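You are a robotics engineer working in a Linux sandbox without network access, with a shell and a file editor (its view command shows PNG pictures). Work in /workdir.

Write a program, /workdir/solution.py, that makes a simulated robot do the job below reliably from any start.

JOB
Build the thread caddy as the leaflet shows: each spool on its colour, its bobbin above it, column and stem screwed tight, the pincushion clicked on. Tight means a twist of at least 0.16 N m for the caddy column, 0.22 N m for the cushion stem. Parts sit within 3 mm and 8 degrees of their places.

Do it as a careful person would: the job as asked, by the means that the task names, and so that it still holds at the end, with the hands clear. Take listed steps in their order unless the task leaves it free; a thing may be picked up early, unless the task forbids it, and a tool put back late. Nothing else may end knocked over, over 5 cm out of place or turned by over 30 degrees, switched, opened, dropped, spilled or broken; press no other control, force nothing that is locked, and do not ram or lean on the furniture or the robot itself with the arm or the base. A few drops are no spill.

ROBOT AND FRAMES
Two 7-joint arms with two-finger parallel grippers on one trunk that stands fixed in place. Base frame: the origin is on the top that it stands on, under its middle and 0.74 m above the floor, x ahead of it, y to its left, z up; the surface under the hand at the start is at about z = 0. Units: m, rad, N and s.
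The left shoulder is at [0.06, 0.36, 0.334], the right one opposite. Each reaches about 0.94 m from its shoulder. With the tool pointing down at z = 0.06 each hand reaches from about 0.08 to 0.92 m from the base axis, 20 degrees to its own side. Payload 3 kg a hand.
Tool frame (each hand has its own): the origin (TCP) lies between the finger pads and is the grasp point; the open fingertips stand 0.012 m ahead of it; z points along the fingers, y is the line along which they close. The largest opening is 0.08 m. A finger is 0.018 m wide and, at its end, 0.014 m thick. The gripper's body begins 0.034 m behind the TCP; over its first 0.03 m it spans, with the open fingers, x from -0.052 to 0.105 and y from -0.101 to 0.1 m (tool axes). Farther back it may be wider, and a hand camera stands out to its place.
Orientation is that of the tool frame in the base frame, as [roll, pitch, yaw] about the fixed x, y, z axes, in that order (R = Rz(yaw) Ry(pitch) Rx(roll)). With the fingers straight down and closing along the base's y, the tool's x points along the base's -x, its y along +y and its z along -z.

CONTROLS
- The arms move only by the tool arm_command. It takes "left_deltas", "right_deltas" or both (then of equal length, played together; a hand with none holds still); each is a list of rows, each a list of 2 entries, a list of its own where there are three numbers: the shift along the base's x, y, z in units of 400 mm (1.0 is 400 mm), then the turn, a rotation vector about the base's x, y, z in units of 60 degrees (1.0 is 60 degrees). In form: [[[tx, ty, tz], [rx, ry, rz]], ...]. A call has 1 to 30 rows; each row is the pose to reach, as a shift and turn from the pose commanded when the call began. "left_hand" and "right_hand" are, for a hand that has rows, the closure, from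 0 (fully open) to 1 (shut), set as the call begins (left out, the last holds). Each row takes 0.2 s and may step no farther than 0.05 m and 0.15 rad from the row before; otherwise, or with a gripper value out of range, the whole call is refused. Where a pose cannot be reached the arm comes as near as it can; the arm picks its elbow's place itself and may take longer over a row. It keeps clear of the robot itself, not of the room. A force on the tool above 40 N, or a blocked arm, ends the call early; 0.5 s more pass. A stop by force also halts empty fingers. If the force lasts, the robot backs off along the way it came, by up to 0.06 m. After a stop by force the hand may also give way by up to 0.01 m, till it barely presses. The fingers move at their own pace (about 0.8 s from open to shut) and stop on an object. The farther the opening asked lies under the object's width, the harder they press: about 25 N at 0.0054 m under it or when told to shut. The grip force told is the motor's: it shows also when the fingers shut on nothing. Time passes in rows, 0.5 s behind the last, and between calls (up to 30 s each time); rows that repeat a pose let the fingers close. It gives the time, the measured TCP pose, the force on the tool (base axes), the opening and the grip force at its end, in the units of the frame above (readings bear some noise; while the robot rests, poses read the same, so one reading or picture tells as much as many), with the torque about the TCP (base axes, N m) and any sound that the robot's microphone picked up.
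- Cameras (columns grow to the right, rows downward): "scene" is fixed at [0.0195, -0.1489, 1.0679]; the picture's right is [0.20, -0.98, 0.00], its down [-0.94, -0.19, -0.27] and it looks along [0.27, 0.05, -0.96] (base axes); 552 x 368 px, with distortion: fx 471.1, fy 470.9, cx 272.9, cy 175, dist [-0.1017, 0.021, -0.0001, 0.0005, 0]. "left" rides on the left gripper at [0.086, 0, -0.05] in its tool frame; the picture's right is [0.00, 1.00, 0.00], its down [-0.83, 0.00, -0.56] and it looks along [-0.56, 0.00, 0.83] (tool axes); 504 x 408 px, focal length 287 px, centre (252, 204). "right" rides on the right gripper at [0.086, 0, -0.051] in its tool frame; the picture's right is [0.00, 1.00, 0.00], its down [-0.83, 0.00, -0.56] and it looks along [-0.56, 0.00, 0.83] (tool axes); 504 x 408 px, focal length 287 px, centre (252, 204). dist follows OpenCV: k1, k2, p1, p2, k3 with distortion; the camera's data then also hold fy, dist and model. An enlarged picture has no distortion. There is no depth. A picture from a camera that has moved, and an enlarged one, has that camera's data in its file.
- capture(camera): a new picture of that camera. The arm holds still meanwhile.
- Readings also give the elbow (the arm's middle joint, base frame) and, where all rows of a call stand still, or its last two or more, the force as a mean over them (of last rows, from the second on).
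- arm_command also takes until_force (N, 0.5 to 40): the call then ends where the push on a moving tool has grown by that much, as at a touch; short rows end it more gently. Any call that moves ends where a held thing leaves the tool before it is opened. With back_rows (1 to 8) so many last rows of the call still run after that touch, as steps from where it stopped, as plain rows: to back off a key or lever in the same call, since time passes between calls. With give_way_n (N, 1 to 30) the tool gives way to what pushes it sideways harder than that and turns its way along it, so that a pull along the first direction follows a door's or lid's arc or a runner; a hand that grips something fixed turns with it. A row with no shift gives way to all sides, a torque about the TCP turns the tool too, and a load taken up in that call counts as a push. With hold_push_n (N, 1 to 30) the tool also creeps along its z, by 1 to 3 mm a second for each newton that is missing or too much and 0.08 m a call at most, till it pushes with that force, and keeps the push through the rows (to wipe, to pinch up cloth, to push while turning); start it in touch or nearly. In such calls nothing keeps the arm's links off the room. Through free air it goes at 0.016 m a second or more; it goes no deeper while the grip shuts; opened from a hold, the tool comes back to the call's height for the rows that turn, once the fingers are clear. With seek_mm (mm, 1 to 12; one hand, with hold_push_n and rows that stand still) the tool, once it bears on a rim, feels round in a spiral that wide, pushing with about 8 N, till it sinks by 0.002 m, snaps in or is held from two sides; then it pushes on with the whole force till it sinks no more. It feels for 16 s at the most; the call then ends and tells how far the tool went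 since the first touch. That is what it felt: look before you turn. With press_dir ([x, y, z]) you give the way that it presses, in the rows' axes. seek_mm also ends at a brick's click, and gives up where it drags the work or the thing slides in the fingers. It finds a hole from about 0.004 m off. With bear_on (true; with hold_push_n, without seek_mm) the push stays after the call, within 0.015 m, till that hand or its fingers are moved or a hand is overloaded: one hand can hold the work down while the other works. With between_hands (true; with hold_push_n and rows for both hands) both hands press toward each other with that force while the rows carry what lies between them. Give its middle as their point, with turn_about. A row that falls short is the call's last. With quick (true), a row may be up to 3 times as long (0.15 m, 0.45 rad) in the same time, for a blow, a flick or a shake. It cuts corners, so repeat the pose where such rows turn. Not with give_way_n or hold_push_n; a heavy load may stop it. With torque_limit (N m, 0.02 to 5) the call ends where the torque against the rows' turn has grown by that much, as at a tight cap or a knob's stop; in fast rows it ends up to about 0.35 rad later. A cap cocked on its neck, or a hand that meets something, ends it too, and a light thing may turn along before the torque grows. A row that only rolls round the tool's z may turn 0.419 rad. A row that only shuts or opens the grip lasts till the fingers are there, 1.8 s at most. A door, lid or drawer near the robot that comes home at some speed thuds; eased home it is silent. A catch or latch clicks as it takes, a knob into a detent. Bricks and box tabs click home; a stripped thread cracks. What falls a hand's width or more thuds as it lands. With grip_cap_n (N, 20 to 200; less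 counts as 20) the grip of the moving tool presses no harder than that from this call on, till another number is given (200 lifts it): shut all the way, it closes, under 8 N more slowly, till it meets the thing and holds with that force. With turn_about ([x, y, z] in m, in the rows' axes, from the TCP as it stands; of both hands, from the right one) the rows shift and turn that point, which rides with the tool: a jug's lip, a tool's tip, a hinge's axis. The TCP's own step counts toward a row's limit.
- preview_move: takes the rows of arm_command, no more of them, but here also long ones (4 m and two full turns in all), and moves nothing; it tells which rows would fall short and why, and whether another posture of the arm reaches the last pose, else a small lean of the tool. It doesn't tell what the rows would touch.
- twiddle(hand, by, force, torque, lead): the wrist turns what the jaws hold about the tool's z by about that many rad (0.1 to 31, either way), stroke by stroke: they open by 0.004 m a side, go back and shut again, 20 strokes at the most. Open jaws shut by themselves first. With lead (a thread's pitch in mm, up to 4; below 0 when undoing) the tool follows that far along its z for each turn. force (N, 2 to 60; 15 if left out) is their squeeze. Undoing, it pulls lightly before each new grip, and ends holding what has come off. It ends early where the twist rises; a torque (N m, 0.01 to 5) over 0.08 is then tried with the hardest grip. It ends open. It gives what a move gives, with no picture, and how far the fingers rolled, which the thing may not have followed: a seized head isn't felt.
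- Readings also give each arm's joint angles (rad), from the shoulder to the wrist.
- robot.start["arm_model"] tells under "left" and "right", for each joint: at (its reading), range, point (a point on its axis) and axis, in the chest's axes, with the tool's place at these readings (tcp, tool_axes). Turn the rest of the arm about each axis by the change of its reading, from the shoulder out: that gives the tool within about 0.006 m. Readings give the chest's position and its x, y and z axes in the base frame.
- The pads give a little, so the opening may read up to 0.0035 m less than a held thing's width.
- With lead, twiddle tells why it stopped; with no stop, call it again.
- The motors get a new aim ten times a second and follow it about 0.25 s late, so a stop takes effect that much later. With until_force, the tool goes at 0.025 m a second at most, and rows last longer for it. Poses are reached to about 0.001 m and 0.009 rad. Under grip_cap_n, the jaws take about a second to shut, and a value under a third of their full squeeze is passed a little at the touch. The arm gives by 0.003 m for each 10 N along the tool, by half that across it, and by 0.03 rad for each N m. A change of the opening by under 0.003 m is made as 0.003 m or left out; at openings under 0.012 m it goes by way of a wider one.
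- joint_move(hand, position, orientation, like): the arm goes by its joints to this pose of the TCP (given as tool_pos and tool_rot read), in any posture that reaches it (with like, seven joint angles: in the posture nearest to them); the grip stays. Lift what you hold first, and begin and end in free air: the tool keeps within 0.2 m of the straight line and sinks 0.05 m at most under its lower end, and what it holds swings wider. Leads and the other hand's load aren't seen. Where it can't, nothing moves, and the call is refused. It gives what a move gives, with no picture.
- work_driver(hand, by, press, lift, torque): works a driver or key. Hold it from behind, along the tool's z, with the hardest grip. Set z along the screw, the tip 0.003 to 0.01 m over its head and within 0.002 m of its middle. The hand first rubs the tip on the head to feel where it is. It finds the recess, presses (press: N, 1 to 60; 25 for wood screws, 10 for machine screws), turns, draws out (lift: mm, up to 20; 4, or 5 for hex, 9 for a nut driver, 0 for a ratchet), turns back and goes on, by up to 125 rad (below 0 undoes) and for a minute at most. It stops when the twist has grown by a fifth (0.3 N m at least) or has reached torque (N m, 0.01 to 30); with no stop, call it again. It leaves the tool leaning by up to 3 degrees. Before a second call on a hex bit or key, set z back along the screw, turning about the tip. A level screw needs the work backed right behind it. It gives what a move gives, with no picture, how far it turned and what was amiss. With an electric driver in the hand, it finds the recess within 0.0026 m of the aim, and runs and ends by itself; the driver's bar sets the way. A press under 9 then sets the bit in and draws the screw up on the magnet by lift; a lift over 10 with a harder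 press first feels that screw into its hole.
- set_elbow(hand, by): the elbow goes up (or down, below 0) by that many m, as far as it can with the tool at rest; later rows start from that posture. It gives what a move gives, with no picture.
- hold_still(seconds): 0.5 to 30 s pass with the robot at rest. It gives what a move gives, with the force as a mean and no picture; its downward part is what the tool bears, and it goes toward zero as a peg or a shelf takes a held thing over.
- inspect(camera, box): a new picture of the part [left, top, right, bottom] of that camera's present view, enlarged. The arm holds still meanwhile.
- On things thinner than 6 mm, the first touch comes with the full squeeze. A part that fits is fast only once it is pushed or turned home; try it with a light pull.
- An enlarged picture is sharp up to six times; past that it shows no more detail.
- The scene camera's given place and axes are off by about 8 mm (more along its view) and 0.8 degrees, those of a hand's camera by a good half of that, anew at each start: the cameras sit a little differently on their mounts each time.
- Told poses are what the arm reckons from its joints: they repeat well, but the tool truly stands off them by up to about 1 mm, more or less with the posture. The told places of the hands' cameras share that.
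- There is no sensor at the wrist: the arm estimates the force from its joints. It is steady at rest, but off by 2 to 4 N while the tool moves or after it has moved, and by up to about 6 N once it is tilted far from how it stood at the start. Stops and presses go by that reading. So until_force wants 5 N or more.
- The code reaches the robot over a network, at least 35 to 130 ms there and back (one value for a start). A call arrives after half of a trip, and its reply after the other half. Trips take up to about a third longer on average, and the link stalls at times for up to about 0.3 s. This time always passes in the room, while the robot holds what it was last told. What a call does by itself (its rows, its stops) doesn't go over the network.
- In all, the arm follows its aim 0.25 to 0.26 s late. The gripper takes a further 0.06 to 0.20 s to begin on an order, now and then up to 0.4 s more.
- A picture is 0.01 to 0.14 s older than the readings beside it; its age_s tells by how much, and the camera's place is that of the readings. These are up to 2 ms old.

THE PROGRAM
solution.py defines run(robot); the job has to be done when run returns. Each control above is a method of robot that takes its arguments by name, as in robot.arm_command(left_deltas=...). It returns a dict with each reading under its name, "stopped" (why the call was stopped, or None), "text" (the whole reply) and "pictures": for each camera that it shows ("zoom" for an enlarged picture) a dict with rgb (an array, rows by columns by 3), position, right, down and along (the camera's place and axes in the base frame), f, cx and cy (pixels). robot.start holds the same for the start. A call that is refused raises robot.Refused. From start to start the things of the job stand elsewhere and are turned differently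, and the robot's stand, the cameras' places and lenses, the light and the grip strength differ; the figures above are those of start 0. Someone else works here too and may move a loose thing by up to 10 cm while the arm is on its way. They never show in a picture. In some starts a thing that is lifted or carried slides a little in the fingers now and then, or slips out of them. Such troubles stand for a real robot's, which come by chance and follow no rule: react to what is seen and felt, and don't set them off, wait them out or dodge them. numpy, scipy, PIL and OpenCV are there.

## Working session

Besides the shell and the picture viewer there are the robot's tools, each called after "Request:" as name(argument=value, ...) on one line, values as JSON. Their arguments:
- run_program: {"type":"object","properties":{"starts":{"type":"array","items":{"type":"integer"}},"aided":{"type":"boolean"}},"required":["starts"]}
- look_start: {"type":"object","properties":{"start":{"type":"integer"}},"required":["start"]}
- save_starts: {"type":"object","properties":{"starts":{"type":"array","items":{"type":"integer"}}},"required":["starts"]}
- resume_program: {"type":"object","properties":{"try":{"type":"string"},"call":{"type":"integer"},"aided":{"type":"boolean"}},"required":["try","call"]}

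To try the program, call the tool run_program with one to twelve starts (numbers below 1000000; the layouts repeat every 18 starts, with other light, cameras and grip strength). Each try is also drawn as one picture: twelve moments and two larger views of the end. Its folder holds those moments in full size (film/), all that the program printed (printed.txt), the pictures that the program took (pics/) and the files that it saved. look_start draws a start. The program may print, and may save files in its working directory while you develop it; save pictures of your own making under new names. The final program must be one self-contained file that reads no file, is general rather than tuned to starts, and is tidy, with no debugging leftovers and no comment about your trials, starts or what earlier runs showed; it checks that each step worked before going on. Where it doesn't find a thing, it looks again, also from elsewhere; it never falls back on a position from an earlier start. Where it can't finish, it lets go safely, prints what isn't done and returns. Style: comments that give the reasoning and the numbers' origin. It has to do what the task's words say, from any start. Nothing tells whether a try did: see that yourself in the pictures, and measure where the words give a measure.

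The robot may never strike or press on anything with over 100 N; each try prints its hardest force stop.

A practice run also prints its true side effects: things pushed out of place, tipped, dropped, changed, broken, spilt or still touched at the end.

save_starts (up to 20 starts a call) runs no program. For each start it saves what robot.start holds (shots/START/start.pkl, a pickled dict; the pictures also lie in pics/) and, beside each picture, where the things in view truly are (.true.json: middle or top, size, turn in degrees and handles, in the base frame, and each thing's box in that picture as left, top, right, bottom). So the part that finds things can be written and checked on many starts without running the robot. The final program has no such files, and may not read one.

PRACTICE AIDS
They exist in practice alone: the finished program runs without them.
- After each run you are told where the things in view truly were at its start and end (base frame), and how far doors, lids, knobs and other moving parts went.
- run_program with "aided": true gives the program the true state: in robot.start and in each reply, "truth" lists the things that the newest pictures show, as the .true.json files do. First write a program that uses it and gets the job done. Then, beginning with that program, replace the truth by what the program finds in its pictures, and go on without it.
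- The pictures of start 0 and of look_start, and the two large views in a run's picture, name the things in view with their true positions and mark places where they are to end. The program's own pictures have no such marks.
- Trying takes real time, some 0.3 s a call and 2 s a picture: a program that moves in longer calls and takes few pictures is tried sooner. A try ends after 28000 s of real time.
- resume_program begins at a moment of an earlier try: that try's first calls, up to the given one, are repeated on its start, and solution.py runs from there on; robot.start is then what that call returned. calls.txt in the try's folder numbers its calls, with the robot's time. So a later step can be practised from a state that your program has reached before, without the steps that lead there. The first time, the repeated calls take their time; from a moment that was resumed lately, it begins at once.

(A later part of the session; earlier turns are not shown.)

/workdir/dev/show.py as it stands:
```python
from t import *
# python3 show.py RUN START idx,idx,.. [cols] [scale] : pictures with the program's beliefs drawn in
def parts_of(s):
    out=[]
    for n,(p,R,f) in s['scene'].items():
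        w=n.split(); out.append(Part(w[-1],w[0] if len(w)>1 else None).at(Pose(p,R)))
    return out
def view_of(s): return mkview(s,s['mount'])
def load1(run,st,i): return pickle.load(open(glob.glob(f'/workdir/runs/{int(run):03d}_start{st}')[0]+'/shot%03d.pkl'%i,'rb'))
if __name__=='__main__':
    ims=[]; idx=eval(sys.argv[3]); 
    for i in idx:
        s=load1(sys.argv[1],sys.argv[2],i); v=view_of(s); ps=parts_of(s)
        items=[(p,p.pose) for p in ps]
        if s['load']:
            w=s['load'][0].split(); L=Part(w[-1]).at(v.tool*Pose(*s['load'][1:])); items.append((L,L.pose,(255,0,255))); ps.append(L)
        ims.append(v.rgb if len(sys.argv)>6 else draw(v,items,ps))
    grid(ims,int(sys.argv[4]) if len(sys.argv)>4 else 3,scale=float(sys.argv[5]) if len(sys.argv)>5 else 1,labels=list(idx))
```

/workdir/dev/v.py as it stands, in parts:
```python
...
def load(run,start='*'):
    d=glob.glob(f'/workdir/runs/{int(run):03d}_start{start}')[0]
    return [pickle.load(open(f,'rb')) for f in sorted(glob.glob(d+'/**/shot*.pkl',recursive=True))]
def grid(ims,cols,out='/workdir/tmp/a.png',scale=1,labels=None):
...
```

View /workdir/tmp/a.png

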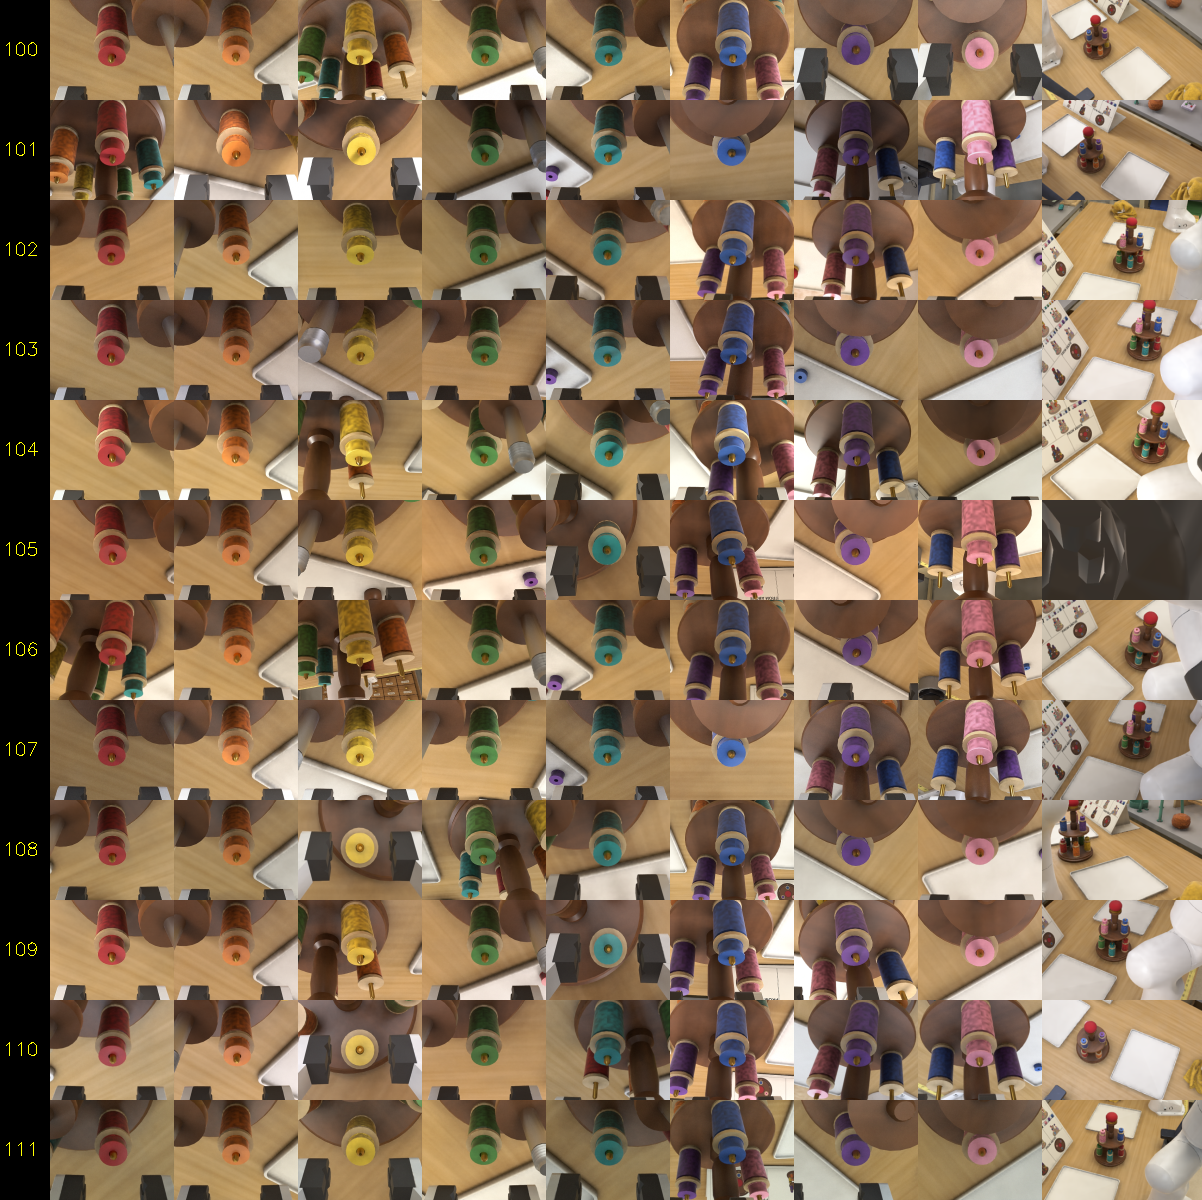

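Request:
run_program(starts=[112,113,114,115,116,117,118,119,120,121,122,123])

```text
start 112: the program ran to its end; ended at 1492 s after 836 calls; force stops 0; side effects: none; picture: runs/041_start112/film.png
truly, at the start (base frame, m): caddy tier middle [0.385, -0.035, 0.043], turned -84.0 degrees; silk spool middle [0.282, 0.074, 0.029], turned -84.0 degrees; silk bobbin middle [0.194, 0.485, 0.01], turned -88.0 degrees; silk spool middle [0.37, 0.441, 0.029], turned -88.0 degrees; silk bobbin middle [0.281, 0.024, 0.01], turned 1.0 degrees; silk spool middle [0.291, 0.592, 0.029], turned -88.0 degrees; silk spool middle [0.296, 0.436, 0.029], turned -88.0 degrees; silk bobbin middle [0.24, 0.007, 0.01], turned 5.0 degrees; silk spool middle [0.341, 0.083, 0.029], turned -84.0 degrees; silk bobbin middle [0.191, 0.592, 0.01], turned -88.0 degrees; silk spool middle [0.293, 0.514, 0.029], turned -88.0 degrees; silk bobbin middle [0.239, -0.041, 0.01], turned -84.0 degrees; silk spool middle [0.24, 0.562, 0.029], turned -88.0 degrees; silk bobbin middle [0.242, 0.413, 0.01], turned 52.0 degrees; silk spool middle [0.243, 0.467, 0.029], turned -88.0 degrees; silk bobbin middle [0.187, 0.538, 0.01], turned -88.0 degrees
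truly, at the end (base frame, m): caddy tier middle [0.252, 0.251, 0.149], turned -83.0 degrees; silk spool middle [0.199, 0.246, 0.047], turned 108.0 degrees; silk bobbin middle [0.2, 0.246, 0.078], turned -41.0 degrees; silk spool middle [0.242, 0.2, 0.047], turned -59.0 degrees; silk bobbin middle [0.242, 0.2, 0.078], turned -133.0 degrees; silk spool middle [0.298, 0.225, 0.047], turned -165.0 degrees; silk spool middle [0.291, 0.288, 0.047], turned -23.0 degrees; silk bobbin middle [0.291, 0.287, 0.078], turned -141.0 degrees; silk spool middle [0.23, 0.3, 0.047], turned -97.0 degrees; silk bobbin middle [0.231, 0.3, 0.078], turned 147.0 degrees; silk spool middle [0.208, 0.245, 0.145], turned 104.0 degrees; silk bobbin middle [0.208, 0.246, 0.176], turned 85.0 degrees; silk spool middle [0.279, 0.215, 0.145], turned 139.0 degrees; silk bobbin middle [0.279, 0.215, 0.176], turned -72.0 degrees; silk spool middle [0.27, 0.292, 0.145], turned 21.0 degrees; silk bobbin middle [0.27, 0.293, 0.176], turned -58.0 degrees
The caddy is built.

start 113: the program ran to its end; ended at 1304 s after 747 calls; force stops 0; side effects: none; picture: runs/041_start113/film.png
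truly, at the start (base frame, m): caddy tier middle [0.389, -0.233, 0.043], turned -104.0 degrees; silk spool middle [0.297, -0.203, 0.029], turned 137.0 degrees; silk bobbin middle [0.28, 0.316, 0.01], turned -92.0 degrees; silk spool middle [0.453, 0.259, 0.029], turned -92.0 degrees; silk bobbin middle [0.32, -0.09, 0.01], turned -151.0 degrees; silk spool middle [0.384, 0.415, 0.029], turned -92.0 degrees; silk bobbin middle [0.219, -0.309, 0.006], turned 82.0 degrees; silk spool middle [0.378, 0.259, 0.029], turned -92.0 degrees; silk bobbin middle [0.279, -0.08, 0.01], turned -104.0 degrees; silk spool middle [0.39, -0.108, 0.029], turned -104.0 degrees; silk bobbin middle [0.259, 0.376, 0.01], turned -5.0 degrees; silk spool middle [0.381, 0.337, 0.029], turned -92.0 degrees; silk bobbin middle [0.282, -0.127, 0.01], turned 51.0 degrees; silk spool middle [0.301, 0.4, 0.029], turned 98.0 degrees; silk bobbin middle [0.278, 0.261, 0.01], turned -92.0 degrees; silk spool middle [0.329, 0.272, 0.029], turned 23.0 degrees
truly, at the end (base frame, m): caddy tier middle [0.311, 0.079, 0.149], turned -93.0 degrees; silk spool middle [0.259, 0.081, 0.047], turned -156.0 degrees; silk bobbin middle [0.258, 0.082, 0.078], turned -126.0 degrees; silk spool middle [0.292, 0.029, 0.047], turned 155.0 degrees; silk spool middle [0.352, 0.047, 0.047], turned -4.0 degrees; silk spool middle [0.355, 0.109, 0.047], turned 138.0 degrees; silk bobbin middle [0.355, 0.108, 0.078], turned 3.0 degrees; silk spool middle [0.297, 0.13, 0.047], turned -165.0 degrees; silk bobbin middle [0.297, 0.13, 0.078], turned 52.0 degrees; silk spool middle [0.267, 0.082, 0.145], turned -127.0 degrees; silk bobbin middle [0.267, 0.081, 0.176], turned -168.0 degrees; silk spool middle [0.332,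 0.039, 0.145], turned 158.0 degrees; silk bobbin middle [0.332, 0.039, 0.176], turned 87.0 degrees; silk spool middle [0.336, 0.117, 0.145], turned -12.0 degrees; silk bobbin middle [0.335, 0.117, 0.176], turned -13.0 degrees; caddy column middle [0.311, 0.079, 0.083], turned 78.0 degrees
teal bobbin: the right arm would fall short
The caddy is built.

start 114: the program ran to its end; ended at 1610 s after 882 calls; force stops 0; side effects: none; picture: runs/041_start114/film.png
truly, at the start (base frame, m): caddy tier middle [0.347, -0.171, 0.043], turned -91.0 degrees; silk spool middle [0.242, -0.066, 0.029], turned -180.0 degrees; silk bobbin middle [0.213, 0.345, 0.01], turned 68.0 degrees; silk spool middle [0.388, 0.314, 0.029], turned -91.0 degrees; silk bobbin middle [0.221, -0.112, 0.01], turned 102.0 degrees; silk spool middle [0.314, 0.468, 0.029], turned -91.0 degrees; silk spool middle [0.312, 0.312, 0.029], turned -91.0 degrees; silk bobbin middle [0.224, -0.158, 0.01], turned 129.0 degrees; silk spool middle [0.318, -0.048, 0.029], turned -91.0 degrees; silk bobbin middle [0.214, 0.473, 0.01], turned -91.0 degrees; silk spool middle [0.313, 0.39, 0.029], turned -91.0 degrees; silk bobbin middle [0.176, -0.155, 0.01], turned 11.0 degrees; silk spool middle [0.265, 0.394, 0.029], turned 136.0 degrees; silk bobbin middle [0.233, 0.292, 0.01], turned 115.0 degrees; silk spool middle [0.261, 0.345, 0.029], turned -91.0 degrees; silk bobbin middle [0.213, 0.405, 0.01], turned 37.0 degrees
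truly, at the end (base frame, m): caddy tier middle [0.25, 0.13, 0.149], turned -91.0 degrees; silk spool middle [0.197, 0.133, 0.047], turned -64.0 degrees; silk bobbin middle [0.198, 0.134, 0.078], turned -63.0 degrees; silk spool middle [0.231, 0.081, 0.047], turned 165.0 degrees; silk bobbin middle [0.231, 0.081, 0.078], turned -171.0 degrees; silk spool middle [0.291, 0.098, 0.047], turned 165.0 degrees; silk bobbin middle [0.291, 0.097, 0.078], turned 10.0 degrees; silk spool middle [0.294, 0.16, 0.047], turned 136.0 degrees; silk bobbin middle [0.294, 0.159, 0.078], turned 167.0 degrees; silk spool middle [0.236, 0.182, 0.047], turned -161.0 degrees; silk bobbin middle [0.237, 0.182, 0.078], turned -133.0 degrees; silk spool middle [0.205, 0.132, 0.145], turned 112.0 degrees; silk bobbin middle [0.205, 0.131, 0.176], turned 111.0 degrees; silk spool middle [0.271, 0.092, 0.145], turned 108.0 degrees; silk bobbin middle [0.272, 0.092, 0.176], turned 95.0 degrees; silk spool middle [0.273, 0.169, 0.145], turned 65.0 degrees
red bobbin: the red bobbin is not where it was
red bobbin: the right arm was stopped: it fell short
The caddy is built.

start 115: the program ran to its end; ended at 1612 s after 908 calls; force stops 0; side effects: none; picture: runs/041_start115/film.png
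truly, at the start (base frame, m): caddy tier middle [0.365, -0.035, 0.043], turned -86.0 degrees; silk spool middle [0.268, 0.079, 0.029], turned -86.0 degrees; silk bobbin middle [0.179, 0.487, 0.01], turned -91.0 degrees; silk spool middle [0.352, 0.434, 0.029], turned -91.0 degrees; silk bobbin middle [0.231, 0.021, 0.01], turned -168.0 degrees; silk spool middle [0.281, 0.588, 0.029], turned -91.0 degrees; silk spool middle [0.277, 0.432, 0.029], turned -91.0 degrees; silk bobbin middle [0.199, 0.081, 0.01], turned -35.0 degrees; silk spool middle [0.328, 0.085, 0.029], turned -86.0 degrees; silk bobbin middle [0.176, 0.587, 0.01], turned -38.0 degrees; silk spool middle [0.279, 0.51, 0.029], turned -91.0 degrees; silk bobbin middle [0.268, -0.021, 0.01], turned 153.0 degrees; silk spool middle [0.228, 0.561, 0.029], turned -91.0 degrees; silk bobbin middle [0.177, 0.432, 0.01], turned -91.0 degrees; silk spool middle [0.226, 0.466, 0.029], turned -91.0 degrees; silk bobbin middle [0.184, 0.525, 0.01], turned 50.0 degrees
truly, at the end (base frame, m): caddy tier middle [0.241, 0.255, 0.149], turned -82.0 degrees; silk spool middle [0.189, 0.251, 0.047], turned -70.0 degrees; silk bobbin middle [0.188, 0.251, 0.078], turned 44.0 degrees; silk spool middle [0.286, 0.227, 0.047], turned -169.0 degrees; silk bobbin middle [0.286, 0.228, 0.078], turned -23.0 degrees; silk spool middle [0.282, 0.289, 0.047], turned -39.0 degrees; silk bobbin middle [0.282, 0.29, 0.078], turned 37.0 degrees; silk spool middle [0.221, 0.304, 0.047], turned -113.0 degrees; silk bobbin middle [0.221, 0.304, 0.078], turned 96.0 degrees; silk spool middle [0.197, 0.249, 0.145], turned 169.0 degrees; silk bobbin middle [0.197, 0.249, 0.176], turned 111.0 degrees; silk spool middle [0.268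, 0.22, 0.145], turned -67.0 degrees; silk bobbin middle [0.269, 0.22, 0.176], turned 179.0 degrees; silk spool middle [0.258, 0.297, 0.145], turned 167.0 degrees; silk bobbin middle [0.259, 0.297, 0.176], turned 79.0 degrees; caddy column middle [0.242, 0.255, 0.083], turned -120.0 degrees
purple spool: the right arm was stopped: stopped in row 4 (right hand): the held thing left the tool; the commanded pose is now the measured one
The caddy is built.

start 116: the program ran to its end; ended at 1582 s after 724 calls; force stops 0; side effects: none; picture: runs/041_start116/film.png
truly, at the start (base frame, m): caddy tier middle [0.362, -0.19, 0.043], turned -85.0 degrees; silk spool middle [0.261, -0.079, 0.029], turned -85.0 degrees; silk bobbin middle [0.279, 0.256, 0.01], turned -130.0 degrees; silk spool middle [0.413, 0.271, 0.029], turned -92.0 degrees; silk bobbin middle [0.263, -0.16, 0.01], turned 44.0 degrees; silk spool middle [0.343, 0.426, 0.029], turned -92.0 degrees; silk spool middle [0.338, 0.27, 0.029], turned -92.0 degrees; silk spool middle [0.32, -0.071, 0.029], turned -85.0 degrees; silk bobbin middle [0.243, 0.433, 0.01], turned -92.0 degrees; silk spool middle [0.34, 0.348, 0.029], turned -92.0 degrees; silk bobbin middle [0.246, -0.121, 0.01], turned -179.0 degrees; silk spool middle [0.29, 0.399, 0.029], turned -92.0 degrees; silk bobbin middle [0.233, 0.311, 0.01], turned -121.0 degrees; silk spool middle [0.285, 0.328, 0.029], turned 54.0 degrees; silk bobbin middle [0.236, 0.379, 0.01], turned -92.0 degrees; caddy column middle [0.421, 0.426, 0.065], turned -92.0 degrees
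truly, at the end (base frame, m): caddy tier middle [0.362, -0.19, 0.043], turned -85.0 degrees; silk spool middle [0.261, -0.079, 0.029], turned -85.0 degrees; silk bobbin middle [0.279, 0.256, 0.01], turned -130.0 degrees; silk spool middle [0.413, 0.271, 0.029], turned -92.0 degrees; silk bobbin middle [0.263, -0.16, 0.01], turned 44.0 degrees; silk spool middle [0.343, 0.426, 0.029], turned -92.0 degrees; silk spool middle [0.338, 0.27, 0.029], turned -92.0 degrees; silk spool middle [0.32, -0.071, 0.029], turned -85.0 degrees; silk bobbin middle [0.243, 0.433, 0.01], turned -92.0 degrees; silk spool middle [0.34, 0.348, 0.029], turned -92.0 degrees; silk bobbin middle [0.246, -0.121, 0.01], turned -179.0 degrees; silk spool middle [0.29, 0.399, 0.029], turned -92.0 degrees; silk bobbin middle [0.233, 0.311, 0.01], turned -121.0 degrees; silk spool middle [0.285, 0.328, 0.029], turned 54.0 degrees; silk bobbin middle [0.236, 0.379, 0.01], turned -92.0 degrees; caddy column middle [0.486, 0.441, 0.043], turned -87.0 degrees
column: the left arm was stopped: stopped in row 4 (left hand): the held thing left the tool; the commanded pose is now the measured one
column: the column is not to be found
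column: the column is not to be found
column: the column is not to be found
column: the column is not to be found
column: the column is not to be found
Not done: column, teal spool, green spool, yellow spool, orange spool, red spool, teal bobbin, green bobbin, yellow bobbin, orange bobbin, red bobbin, tier, stem, pink spool, purple spool, blue spool, pink bobbin, purple bobbin, blue bobbin, cushion

start 117: the program ran to its end; ended at 1597 s after 810 calls; force stops 0; side effects: none; picture: runs/041_start117/film.png
truly, at the start (base frame, m): caddy tier middle [0.438, -0.274, 0.043], turned -84.0 degrees; silk spool middle [0.317, -0.168, 0.029], turned 33.0 degrees; silk bobbin middle [0.246, 0.245, 0.01], turned -84.0 degrees; silk spool middle [0.425, 0.212, 0.029], turned -84.0 degrees; silk bobbin middle [0.264, -0.222, 0.01], turned -30.0 degrees; silk spool middle [0.336, 0.357, 0.029], turned -84.0 degrees; silk bobbin middle [0.178, -0.35, 0.006], turned -82.0 degrees; silk spool middle [0.351, 0.202, 0.029], turned -84.0 degrees; silk bobbin middle [0.264, -0.162, 0.01], turned -100.0 degrees; silk spool middle [0.396, -0.155, 0.029], turned -84.0 degrees; silk bobbin middle [0.236, 0.352, 0.01], turned -84.0 degrees; silk spool middle [0.343, 0.28, 0.029], turned -84.0 degrees; silk bobbin middle [0.279, -0.275, 0.01], turned -68.0 degrees; silk spool middle [0.287, 0.324, 0.029], turned -84.0 degrees; silk bobbin middle [0.252, 0.19, 0.01], turned -84.0 degrees; silk spool middle [0.294, 0.257, 0.029], turned -46.0 degrees
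truly, at the end (base frame, m): caddy tier middle [0.309, 0.015, 0.149], turned -88.0 degrees; silk spool middle [0.255, 0.013, 0.047], turned 4.0 degrees; silk bobbin middle [0.256, 0.014, 0.078], turned 76.0 degrees; silk spool middle [0.294, -0.036, 0.047], turned 157.0 degrees; silk spool middle [0.35, 0.048, 0.047], turned 148.0 degrees; silk spool middle [0.29, 0.065, 0.047], turned -101.0 degrees; silk bobbin middle [0.29, 0.065, 0.078], turned -109.0 degrees; silk spool middle [0.264, 0.014, 0.145], turned 55.0 degrees; silk bobbin middle [0.265, 0.014, 0.176], turned 136.0 degrees; silk spool middle [0.332, -0.023, 0.145], turned 44.0 degrees; silk bobbin middle [0.333, -0.022, 0.176], turned 87.0 degrees; silk spool middle [0.33, 0.055, 0.145], turned 147.0 degrees; silk bobbin middle [0.33, 0.055, 0.176], turned -46.0 degrees; caddy column middle [0.309, 0.015, 0.083], turned -92.0 degrees; cushion stem middle [0.309, 0.015, 0.179], turned 112.0 degrees; pincushion middle [0.309, 0.015, 0.231], turned 67.0 degrees
yellow bobbin: the left arm would fall short
yellow bobbin: the left arm would fall short
yellow bobbin: the left arm would fall short
yellow bobbin: the left arm would fall short
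yellow bobbin: the left arm would fall short
yellow bobbin: the left arm would fall short
yellow bobbin: the left hand met something on its way down
yellow bobbin: the right arm would fall short
The caddy is built.

start 118: the program ran to its end; ended at 1552 s after 874 calls; force stops 0; side effects: none; picture: runs/041_start118/film.png
truly, at the start (base frame, m): caddy tier middle [0.366, -0.09, 0.043], turned -93.0 degrees; silk spool middle [0.256, 0.037, 0.029], turned -74.0 degrees; silk bobbin middle [0.223, 0.462, 0.01], turned 134.0 degrees; silk spool middle [0.425, 0.392, 0.029], turned -93.0 degrees; silk bobbin middle [0.239, -0.011, 0.01], turned -165.0 degrees; silk spool middle [0.357, 0.549, 0.029], turned -93.0 degrees; silk bobbin middle [0.129, -0.18, 0.006], turned 40.0 degrees; silk spool middle [0.35, 0.393, 0.029], turned -93.0 degrees; silk bobbin middle [0.273, -0.045, 0.01], turned -94.0 degrees; silk spool middle [0.342, 0.033, 0.029], turned -93.0 degrees; silk bobbin middle [0.287, 0.561, 0.01], turned -47.0 degrees; silk spool middle [0.353, 0.471, 0.029], turned -93.0 degrees; silk bobbin middle [0.222, -0.073, 0.01], turned -93.0 degrees; silk spool middle [0.301, 0.484, 0.029], turned 88.0 degrees; silk bobbin middle [0.296, 0.387, 0.01], turned -48.0 degrees; silk spool middle [0.299, 0.428, 0.029], turned -93.0 degrees
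truly, at the end (base frame, m): caddy tier middle [0.281, 0.214, 0.149], turned -94.0 degrees; silk spool middle [0.228, 0.217, 0.047], turned -98.0 degrees; silk bobbin middle [0.228, 0.217, 0.078], turned 161.0 degrees; silk spool middle [0.322, 0.18, 0.047], turned 166.0 degrees; silk bobbin middle [0.323, 0.18, 0.078], turned 7.0 degrees; silk spool middle [0.325, 0.243, 0.047], turned -17.0 degrees; silk bobbin middle [0.326, 0.243, 0.078], turned -27.0 degrees; silk spool middle [0.267, 0.264, 0.047], turned -164.0 degrees; silk bobbin middle [0.268, 0.265, 0.078], turned 179.0 degrees; silk spool middle [0.236, 0.217, 0.145], turned 147.0 degrees; silk bobbin middle [0.236, 0.217, 0.176], turned 69.0 degrees; silk spool middle [0.301, 0.174, 0.145], turned -6.0 degrees; silk bobbin middle [0.301, 0.174, 0.176], turned -153.0 degrees; silk spool middle [0.306, 0.252, 0.145], turned 32.0 degrees; silk bobbin middle [0.306, 0.252, 0.176], turned -67.0 degrees; caddy column middle [0.281, 0.214, 0.083], turned -102.0 degrees
purple spool: the purple spool is not where it was
The caddy is built.

start 119: the program ran to its end; ended at 1335 s after 676 calls; force stops 0; side effects: none; picture: runs/041_start119/film.png
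truly, at the start (base frame, m): caddy tier middle [0.391, -0.142, 0.043], turned -84.0 degrees; silk spool middle [0.297, -0.13, 0.029], turned -87.0 degrees; silk bobbin middle [0.198, 0.371, 0.01], turned 51.0 degrees; silk spool middle [0.401, 0.332, 0.029], turned -88.0 degrees; silk bobbin middle [0.234, -0.123, 0.01], turned 133.0 degrees; silk spool middle [0.321, 0.482, 0.029], turned -88.0 degrees; silk bobbin middle [0.096, -0.181, 0.006], turned 52.0 degrees; silk spool middle [0.326, 0.326, 0.029], turned -88.0 degrees; silk bobbin middle [0.21, -0.028, 0.01], turned 155.0 degrees; silk spool middle [0.348, -0.024, 0.029], turned -84.0 degrees; silk bobbin middle [0.247, 0.495, 0.01], turned 47.0 degrees; silk spool middle [0.323, 0.404, 0.029], turned -88.0 degrees; silk bobbin middle [0.3, -0.057, 0.01], turned 145.0 degrees; silk spool middle [0.27, 0.453, 0.029], turned -88.0 degrees; silk bobbin middle [0.226, 0.321, 0.01], turned -88.0 degrees; silk spool middle [0.273, 0.358, 0.029], turned -88.0 degrees
truly, at the end (base frame, m): caddy tier middle [0.391, -0.142, 0.043], turned -84.0 degrees; silk spool middle [0.219, 0.141, 0.047], turned 104.0 degrees; silk bobbin middle [0.198, 0.371, 0.01], turned 51.0 degrees; silk spool middle [0.257, 0.092, 0.047], turned 165.0 degrees; silk bobbin middle [0.234, -0.123, 0.01], turned 133.0 degrees; silk spool middle [0.316, 0.113, 0.047], turned -166.0 degrees; silk bobbin middle [0.316, 0.113, 0.078], turned 24.0 degrees; silk spool middle [0.314, 0.175, 0.047], turned 143.0 degrees; silk bobbin middle [0.314, 0.176, 0.078], turned 15.0 degrees; silk spool middle [0.254, 0.193, 0.047], turned -162.0 degrees; silk bobbin middle [0.253, 0.193, 0.078], turned -144.0 degrees; silk spool middle [0.323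, 0.404, 0.029], turned -88.0 degrees; silk bobbin middle [0.3, -0.058, 0.01], turned 145.0 degrees; silk spool middle [0.27, 0.453, 0.029], turned -88.0 degrees; silk bobbin middle [0.226, 0.321, 0.01], turned -88.0 degrees; silk spool middle [0.273, 0.358, 0.029], turned -88.0 degrees
yellow bobbin: the yellow bobbin is not where it was
yellow bobbin: the yellow bobbin is not where it was
yellow bobbin: the yellow bobbin is not where it was
orange bobbin: the orange bobbin is not where it was
orange bobbin: the orange bobbin is not where it was
orange bobbin: the orange bobbin is not where it was
orange bobbin: the orange bobbin is not where it was
orange bobbin: the orange bobbin is not where it was
Not done: orange bobbin, red bobbin, tier, stem, pink spool, purple spool, blue spool, pink bobbin, purple bobbin, blue bobbin, cushion

start 120: the program ran to its end; ended at 1415 s after 803 calls; force stops 0; side effects: none; picture: runs/041_start120/film.png
truly, at the start (base frame, m): caddy tier middle [0.369, -0.217, 0.043], turned -96.0 degrees; silk spool middle [0.291, -0.089, 0.029], turned -96.0 degrees; silk bobbin middle [0.282, 0.329, 0.01], turned -96.0 degrees; silk spool middle [0.451, 0.262, 0.029], turned -96.0 degrees; silk bobbin middle [0.275, -0.192, 0.01], turned 1.0 degrees; silk spool middle [0.392, 0.422, 0.029], turned -96.0 degrees; silk bobbin middle [0.136, -0.201, 0.006], turned -77.0 degrees; silk spool middle [0.377, 0.267, 0.029], turned -96.0 degrees; silk bobbin middle [0.227, -0.104, 0.01], turned -1.0 degrees; silk spool middle [0.351, -0.093, 0.029], turned -96.0 degrees; silk bobbin middle [0.293, 0.436, 0.01], turned -96.0 degrees; silk spool middle [0.384, 0.344, 0.029], turned -96.0 degrees; silk bobbin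 middle [0.224, -0.148, 0.01], turned 66.0 degrees; silk spool middle [0.34, 0.366, 0.029], turned -117.0 degrees; silk bobbin middle [0.313, 0.255, 0.01], turned 46.0 degrees; silk spool middle [0.25, 0.274, 0.029], turned -51.0 degrees
truly, at the end (base frame, m): caddy tier middle [0.3, 0.091, 0.149], turned -94.0 degrees; silk bobbin middle [0.247, 0.096, 0.078], turned -91.0 degrees; silk spool middle [0.278, 0.043, 0.047], turned 137.0 degrees; silk spool middle [0.339, 0.055, 0.047], turned 138.0 degrees; silk spool middle [0.344, 0.118, 0.047], turned -134.0 degrees; silk bobbin middle [0.288, 0.143, 0.078], turned 127.0 degrees; silk spool middle [0.255, 0.094, 0.145], turned 81.0 degrees; silk bobbin middle [0.255, 0.093, 0.176], turned 63.0 degrees; silk spool middle [0.319, 0.051, 0.145], turned -158.0 degrees; silk bobbin middle [0.319, 0.05, 0.176], turned -129.0 degrees; silk spool middle [0.324, 0.128, 0.145], turned -168.0 degrees; silk bobbin middle [0.324, 0.128, 0.176], turned -27.0 degrees; caddy column middle [0.299, 0.091, 0.083], turned 39.0 degrees; cushion stem middle [0.299, 0.091, 0.179], turned -163.0 degrees; pincushion middle [0.299, 0.091, 0.231], turned 63.0 degrees
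teal spool: the right arm was stopped: stopped in row 4 (right hand): the held thing left the tool; the commanded pose is now the measured one
The caddy is built.

start 121: the program ran to its end; ended at 1241 s after 710 calls; force stops 0; side effects: none; picture: runs/041_start121/film.png
truly, at the start (base frame, m): caddy tier middle [0.385, -0.3, 0.043], turned -90.0 degrees; silk spool middle [0.285, -0.277, 0.029], turned -107.0 degrees; silk bobbin middle [0.285, 0.167, 0.01], turned -6.0 degrees; silk spool middle [0.424, 0.185, 0.029], turned -90.0 degrees; silk bobbin middle [0.241, -0.234, 0.01], turned -90.0 degrees; silk spool middle [0.35, 0.339, 0.029], turned -90.0 degrees; silk bobbin middle [0.218, -0.356, 0.01], turned 55.0 degrees; silk spool middle [0.349, 0.183, 0.029], turned -90.0 degrees; silk bobbin middle [0.254, -0.199, 0.01], turned -12.0 degrees; silk spool middle [0.356, -0.177, 0.029], turned -90.0 degrees; silk bobbin middle [0.25, 0.343, 0.01], turned -90.0 degrees; silk spool middle [0.349, 0.261, 0.029], turned -90.0 degrees; silk bobbin middle [0.29, -0.167, 0.01], turned 96.0 degrees; silk spool middle [0.298, 0.311, 0.029], turned -90.0 degrees; silk bobbin middle [0.249, 0.181, 0.01], turned -90.0 degrees; silk spool middle [0.297, 0.216, 0.029], turned -90.0 degrees
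truly, at the end (base frame, m): caddy tier middle [0.287, 0.0, 0.149], turned -95.0 degrees; silk spool middle [0.234, 0.005, 0.047], turned -150.0 degrees; silk bobbin middle [0.234, 0.006, 0.078], turned -81.0 degrees; silk spool middle [0.266, -0.049, 0.047], turned 154.0 degrees; silk bobbin middle [0.266, -0.049, 0.078], turned 174.0 degrees; silk spool middle [0.326, -0.034, 0.047], turned 13.0 degrees; silk bobbin middle [0.327, -0.034, 0.078], turned 169.0 degrees; silk spool middle [0.333, 0.027, 0.047], turned 136.0 degrees; silk bobbin middle [0.276, 0.052, 0.078], turned -145.0 degrees; silk spool middle [0.242, 0.003, 0.145], turned 55.0 degrees; silk bobbin middle [0.243, 0.003, 0.176], turned 1.0 degrees; silk spool middle [0.306, -0.04, 0.145], turned 44.0 degrees; silk bobbin middle [0.307, -0.041, 0.176], turned 75.0 degrees; silk spool middle [0.312, 0.037, 0.145], turned 87.0 degrees; silk bobbin middle [0.313, 0.037, 0.176], turned 31.0 degrees; caddy column middle [0.287, 0.0, 0.083], turned 148.0 degrees
The caddy is built.

start 122: the program ran to its end; ended at 1425 s after 782 calls; force stops 0; side effects: none; picture: runs/041_start122/film.png
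truly, at the start (base frame, m): caddy tier middle [0.402, -0.239, 0.043], turned -93.0 degrees; silk spool middle [0.288, -0.131, 0.029], turned 157.0 degrees; silk bobbin middle [0.265, 0.305, 0.01], turned -28.0 degrees; silk spool middle [0.466, 0.244, 0.029], turned -94.0 degrees; silk bobbin middle [0.24, -0.181, 0.01], turned -53.0 degrees; silk spool middle [0.402, 0.402, 0.029], turned -94.0 degrees; silk bobbin middle [0.116, -0.207, 0.006], turned -1.0 degrees; silk spool middle [0.391, 0.246, 0.029], turned -94.0 degrees; silk bobbin middle [0.246, -0.092, 0.01], turned -75.0 degrees; silk spool middle [0.378, -0.116, 0.029], turned -93.0 degrees; silk bobbin middle [0.341, 0.325, 0.01], turned 114.0 degrees; silk spool middle [0.396, 0.324, 0.029], turned -94.0 degrees; silk spool middle [0.283, 0.409, 0.029], turned -131.0 degrees; silk bobbin middle [0.291, 0.251, 0.01], turned -94.0 degrees; silk spool middle [0.342, 0.282, 0.029], turned -94.0 degrees; silk bobbin middle [0.294, 0.359, 0.01], turned -94.0 degrees
truly, at the end (base frame, m): caddy tier middle [0.32, 0.069, 0.149], turned -97.0 degrees; silk spool middle [0.267, 0.074, 0.047], turned -82.0 degrees; silk bobbin middle [0.267, 0.073, 0.078], turned 169.0 degrees; silk spool middle [0.299, 0.02, 0.047], turned 155.0 degrees; silk spool middle [0.359, 0.034, 0.047], turned 120.0 degrees; silk spool middle [0.365, 0.096, 0.047], turned 141.0 degrees; silk bobbin middle [0.365, 0.096, 0.078], turned -41.0 degrees; silk spool middle [0.308, 0.12, 0.047], turned -166.0 degrees; silk bobbin middle [0.308, 0.121, 0.078], turned 49.0 degrees; silk spool middle [0.275, 0.074, 0.145], turned 62.0 degrees; silk bobbin middle [0.275, 0.074, 0.176], turned 9.0 degrees; silk spool middle [0.338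, 0.027, 0.145], turned -160.0 degrees; silk bobbin middle [0.338, 0.028, 0.176], turned -120.0 degrees; silk spool middle [0.347, 0.105, 0.145], turned 131.0 degrees; silk bobbin middle [0.346, 0.105, 0.176], turned -71.0 degrees; caddy column middle [0.319, 0.069, 0.083], turned 32.0 degrees
yellow spool: the yellow spool is not where it was
pink spool: the right arm was stopped: stopped (right hand): the held thing left the tool; the commanded pose is now the measured one
The caddy is built.

start 123: the program ran to its end; ended at 1497 s after 758 calls; force stops 0; side effects: none; picture: runs/041_start123/film.png
truly, at the start (base frame, m): caddy tier middle [0.414, -0.145, 0.043], turned -89.0 degrees; silk spool middle [0.309, -0.036, 0.029], turned 165.0 degrees; silk bobbin middle [0.294, 0.397, 0.01], turned -62.0 degrees; silk spool middle [0.485, 0.306, 0.029], turned -100.0 degrees; silk bobbin middle [0.286, -0.088, 0.01], turned 45.0 degrees; silk spool middle [0.439, 0.47, 0.029], turned -100.0 degrees; silk bobbin middle [0.131, -0.16, 0.006], turned 141.0 degrees; silk spool middle [0.411, 0.317, 0.029], turned -100.0 degrees; silk bobbin middle [0.267, -0.026, 0.01], turned -89.0 degrees; silk spool middle [0.382, -0.024, 0.029], turned -89.0 degrees; silk bobbin middle [0.34, 0.479, 0.01], turned 87.0 degrees; silk spool middle [0.425, 0.393, 0.029], turned -100.0 degrees; silk bobbin middle [0.25, -0.134, 0.01], turned 165.0 degrees; silk spool middle [0.368, 0.42, 0.029], turned 170.0 degrees; silk bobbin middle [0.363, 0.311, 0.01], turned -33.0 degrees; silk spool middle [0.365, 0.359, 0.029], turned -100.0 degrees
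truly, at the end (base frame, m): caddy tier middle [0.33, 0.143, 0.149], turned -95.0 degrees; silk spool middle [0.276, 0.149, 0.047], turned 46.0 degrees; silk bobbin middle [0.277, 0.149, 0.078], turned -47.0 degrees; silk spool middle [0.307, 0.095, 0.047], turned 152.0 degrees; silk spool middle [0.367, 0.106, 0.047], turned -48.0 degrees; silk spool middle [0.375, 0.169, 0.047], turned 133.0 degrees; silk bobbin middle [0.376, 0.169, 0.078], turned -37.0 degrees; silk spool middle [0.319, 0.195, 0.047], turned -166.0 degrees; silk bobbin middle [0.319, 0.195, 0.078], turned 93.0 degrees; silk spool middle [0.285, 0.147, 0.145], turned -125.0 degrees; silk bobbin middle [0.25, -0.134, 0.01], turned 165.0 degrees; silk spool middle [0.349, 0.102, 0.145], turned 95.0 degrees; silk bobbin middle [0.363, 0.311, 0.01], turned -33.0 degrees; silk spool middle [0.356, 0.18, 0.145], turned 82.0 degrees; silk bobbin middle [0.327, 0.44, 0.01], turned -100.0 degrees; caddy column middle [0.329, 0.143, 0.083], turned 25.0 degrees
pink bobbin: the pink bobbin is not where it was
pink bobbin: the pink bobbin is not where it was
pink bobbin: the pink bobbin is not where it was
pink bobbin: the pink bobbin is not where it was
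pink bobbin: the pink bobbin is not where it was
Not done: pink bobbin, purple bobbin, blue bobbin, cushion
```

```bash
cd /workdir; for s in 116 119 123; do echo $s; ls runs/041_start$s/pics | grep png | sort -n | tail -45 | tr '\n' ' '; echo; done; cat dev/t.py; cat dev/v.py; cat dev/r1.py
```

```text
116
616_left.png 623_right.png 625_right.png 627_right.png 630_right.png 637_zoom.png 639_zoom.png 642_left.png 644_left.png 647_left.png 650_left.png 656_right.png 658_right.png 661_right.png 664_right.png 667_zoom.png 668_zoom.png 672_zoom.png 678_zoom.png 683_zoom.png 685_zoom.png 691_left.png 693_left.png 696_left.png 702_right.png 705_right.png 709_right.png 712_right.png 715_zoom.png 722_left.png 724_left.png 726_left.png 733_right.png 736_right.png 740_right.png 742_zoom.png 747_zoom.png 755_left.png 758_left.png 765_right.png 767_right.png 769_right.png 772_right.png 778_zoom.png 780_zoom.png 
119
573_left.png 579_right.png 581_right.png 584_right.png 587_right.png 590_zoom.png 591_zoom.png 594_zoom.png 601_zoom.png 606_left.png 608_left.png 611_left.png 614_left.png 621_right.png 623_right.png 626_right.png 629_right.png 632_zoom.png 633_zoom.png 635_zoom.png 643_zoom.png 647_left.png 649_left.png 653_left.png 656_left.png 662_right.png 664_right.png 667_right.png 670_right.png 673_zoom.png 674_zoom.png 676_zoom.png 685_zoom.png 689_left.png 691_left.png 694_left.png 697_left.png 703_right.png 705_right.png 708_right.png 711_right.png 714_zoom.png 715_zoom.png 718_zoom.png 725_zoom.png 
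123
658_left.png 664_right.png 666_right.png 669_right.png 672_right.png 675_zoom.png 676_zoom.png 679_zoom.png 687_zoom.png 690_left.png 692_left.png 695_left.png 698_left.png 704_right.png 707_right.png 710_right.png 713_right.png 716_zoom.png 717_zoom.png 719_zoom.png 726_zoom.png 731_left.png 733_left.png 736_left.png 739_left.png 745_right.png 747_right.png 750_right.png 753_right.png 756_zoom.png 757_zoom.png 759_zoom.png 767_zoom.png 770_left.png 772_left.png 775_left.png 778_left.png 784_right.png 786_right.png 789_right.png 792_right.png 795_zoom.png 796_zoom.png 798_zoom.png 807_zoom.png 
import glob,sys
exec(''.join(open(f).read() for f in sorted(glob.glob('/workdir/src/[0-8]*.py'))))
from v import *
np.set_printoptions(precision=2,suppress=True,linewidth=170)
CAL3={'right':np.r_[np.array([3,-2.1,7])*MM,np.radians([.64,-.28,-.1])],'left':np.r_[np.array([-2.9,.7,-2.1])*MM,np.radians([-.1,-.17,.35])]}
def mkview(s,mount=None):
    h=s['cam']; r=s['read']
    tool=Pose(r[h+'_tool_pos'],Rotation.from_euler('xyz',r[h+'_tool_rot']).as_matrix())
    return View(s,h,tool,r[h+'_finger_gap'],CAL3[h] if mount is None else mount)
def draw(view,items,others=(),k=1):
    im=cv2.resize(view.rgb,None,fx=k,fy=k,interpolation=cv2.INTER_CUBIC)
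    for part,pose,*col in items:
        _,px,_=outline(view,part,pose,[o for o in others if o is not part])
        for p in (px+0.5)*k-0.5: cv2.circle(im,tuple(np.round(p*16).astype(int)),10,col[0] if col else (0,255,255),-1,cv2.LINE_AA,4)
    return im
import sys,pickle,glob,cv2,numpy as np
def load(run,start='*'):
    d=glob.glob(f'/workdir/runs/{int(run):03d}_start{start}')[0]
    return [pickle.load(open(f,'rb')) for f in sorted(glob.glob(d+'/**/shot*.pkl',recursive=True))]
def grid(ims,cols,out='/workdir/tmp/a.png',scale=1,labels=None):
    h=max(i.shape[0] for i in ims); w=max(i.shape[1] for i in ims)
    rows=(len(ims)+cols-1)//cols
    G=np.zeros((rows*h,cols*w,3),np.uint8)
    for k,i in enumerate(ims):
        i=np.ascontiguousarray(i).copy()
        if labels: cv2.putText(i,str(labels[k]),(4,16),0,0.5,(255,255,0),1,cv2.LINE_AA)
        G[k//cols*h:k//cols*h+i.shape[0],k%cols*w:k%cols*w+i.shape[1]]=i
    if scale!=1: G=cv2.resize(G,None,fx=scale,fy=scale,interpolation=cv2.INTER_AREA if scale<1 else cv2.INTER_CUBIC)
    cv2.imwrite(out,G[:,:,::-1])
if __name__=='__main__':
    S=load(sys.argv[1]); idx=eval(sys.argv[2]) if len(sys.argv)>2 else range(len(S))
    idx=[i for i in idx if i<len(S)]
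    grid([S[i]['rgb'] for i in idx],int(sys.argv[3]) if len(sys.argv)>3 else 3,scale=float(sys.argv[4]) if len(sys.argv)>4 else 1,labels=[f"{i} {S[i]['tag']}" for i in idx])
from s12 import *
from show import load1
def restore(run,st,i):
    s=load1(run,st,i); sc,arms=world(st)
    N={p.name:p for p in (sc.base,*sc.parts)}
    for p in N.values():
        p.pose=None
        if p.name in s['scene']:
            x,R,f=s['scene'][p.name]; p.pose=Pose(x,Rotation.from_matrix(R).as_matrix()); p.fitted=f
    arms[0].readings.update(s['read']); a=arms[HANDS.index(s['cam'])]
    for b in arms: b.aim=b.tool
    if s['load']: a.load=N[s['load'][0]]; a.hold=Pose(*s['load'][1:])
    return sc,arms,a
if __name__=='__main__':
  for i,spot in ((184,Pose((.4146,.1809,0))),(55,None),(85,None)):
    sc,arms,a=restore(15,22,i)
    sp,way=destination(a,spot,a.load); print(i,desc(way),'q',a.q,'goal',way.above)
    space=Space(a,a.other.q); print(' rooms',space.room(a.q,a.boxes(),sc.safe_level)*1000,space.room(way.above,a.boxes(),sc.safe_level)*1000)
    t=time.time()
    try: r=a.free_route(way.above); print(' route',len(r),np.array(r))
    except Setback as e: print(e)
    print(time.time()-t)
```

```bash
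cd /workdir/dev; cat > u.py <<'E'
# pictures of untraced runs
from t import *
import json
def names(run,st): return sorted((f.split('/')[-1][:-4] for f in glob.glob(f'/workdir/runs/{run:03d}_start{st}/pics/*.png')),key=lambda n:int(n.split('_')[0]))
def pic(run,st,n):
    f=f'/workdir/runs/{run:03d}_start{st}/pics/{n}'
    return dict(json.load(open(f+'.json')),rgb=np.ascontiguousarray(cv2.imread(f+'.png')[...,::-1]))
if __name__=='__main__':
    L=eval(sys.argv[1]); ims=[];lab=[]
    for run,st,ns in L:
        for n in names(run,st):
            if int(n.split('_')[0]) in ns: ims.append(pic(run,st,n)['rgb']); lab.append(f'{st} {n}')
    grid(ims,int(sys.argv[2]),scale=float(sys.argv[3]),labels=lab)
E
python3 u.py "[(41,119,[703,705,718,725]),(41,123,[770,773,798,807])]" 4 .75; for s in 116 119 123; do ls ../runs/041_start$s/pics | grep png | sort -n | head -48 | tr '\n' ' '; echo; done
```

```text
000_left.png 000_right.png 000_scene.png 005_left.png 007_left.png 011_left.png 015_left.png 022_right.png 025_right.png 029_right.png 032_right.png 035_zoom.png 037_zoom.png 040_zoom.png 044_zoom.png 053_zoom.png 055_zoom.png 059_zoom.png 061_zoom.png 066_zoom.png 070_zoom.png 078_left.png 080_left.png 084_left.png 088_left.png 095_right.png 097_right.png 101_right.png 104_right.png 108_zoom.png 109_zoom.png 113_zoom.png 120_zoom.png 129_left.png 131_left.png 135_left.png 142_right.png 145_right.png 149_right.png 152_right.png 155_zoom.png 157_zoom.png 164_left.png 166_left.png 168_left.png 176_right.png 179_right.png 183_right.png 
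000_left.png 000_right.png 000_scene.png 007_left.png 010_left.png 014_left.png 017_left.png 025_right.png 027_right.png 031_right.png 035_right.png 039_zoom.png 041_zoom.png 044_zoom.png 048_zoom.png 057_zoom.png 059_zoom.png 063_zoom.png 065_zoom.png 070_zoom.png 074_zoom.png 080_zoom.png 083_zoom.png 086_zoom.png 087_zoom.png 104_zoom.png 108_zoom.png 124_zoom.png 127_zoom.png 133_zoom.png 137_zoom.png 140_zoom.png 141_zoom.png 151_zoom.png 155_zoom.png 158_zoom.png 164_zoom.png 166_zoom.png 169_zoom.png 170_zoom.png 180_zoom.png 188_zoom.png 192_zoom.png 197_zoom.png 200_zoom.png 203_zoom.png 204_zoom.png 214_zoom.png 
000_left.png 000_right.png 000_scene.png 007_left.png 010_left.png 014_left.png 017_left.png 025_right.png 028_right.png 032_right.png 035_right.png 039_zoom.png 041_zoom.png 044_zoom.png 048_zoom.png 058_zoom.png 060_zoom.png 064_zoom.png 066_zoom.png 070_zoom.png 075_zoom.png 079_zoom.png 084_zoom.png 088_zoom.png 091_zoom.png 092_zoom.png 110_zoom.png 113_zoom.png 130_zoom.png 133_zoom.png 138_zoom.png 143_zoom.png 146_zoom.png 147_zoom.png 156_zoom.png 162_zoom.png 165_zoom.png 173_zoom.png 176_zoom.png 179_zoom.png 180_zoom.png 189_zoom.png 198_zoom.png 201_zoom.png 206_zoom.png 210_zoom.png 213_zoom.png 214_zoom.png 
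```

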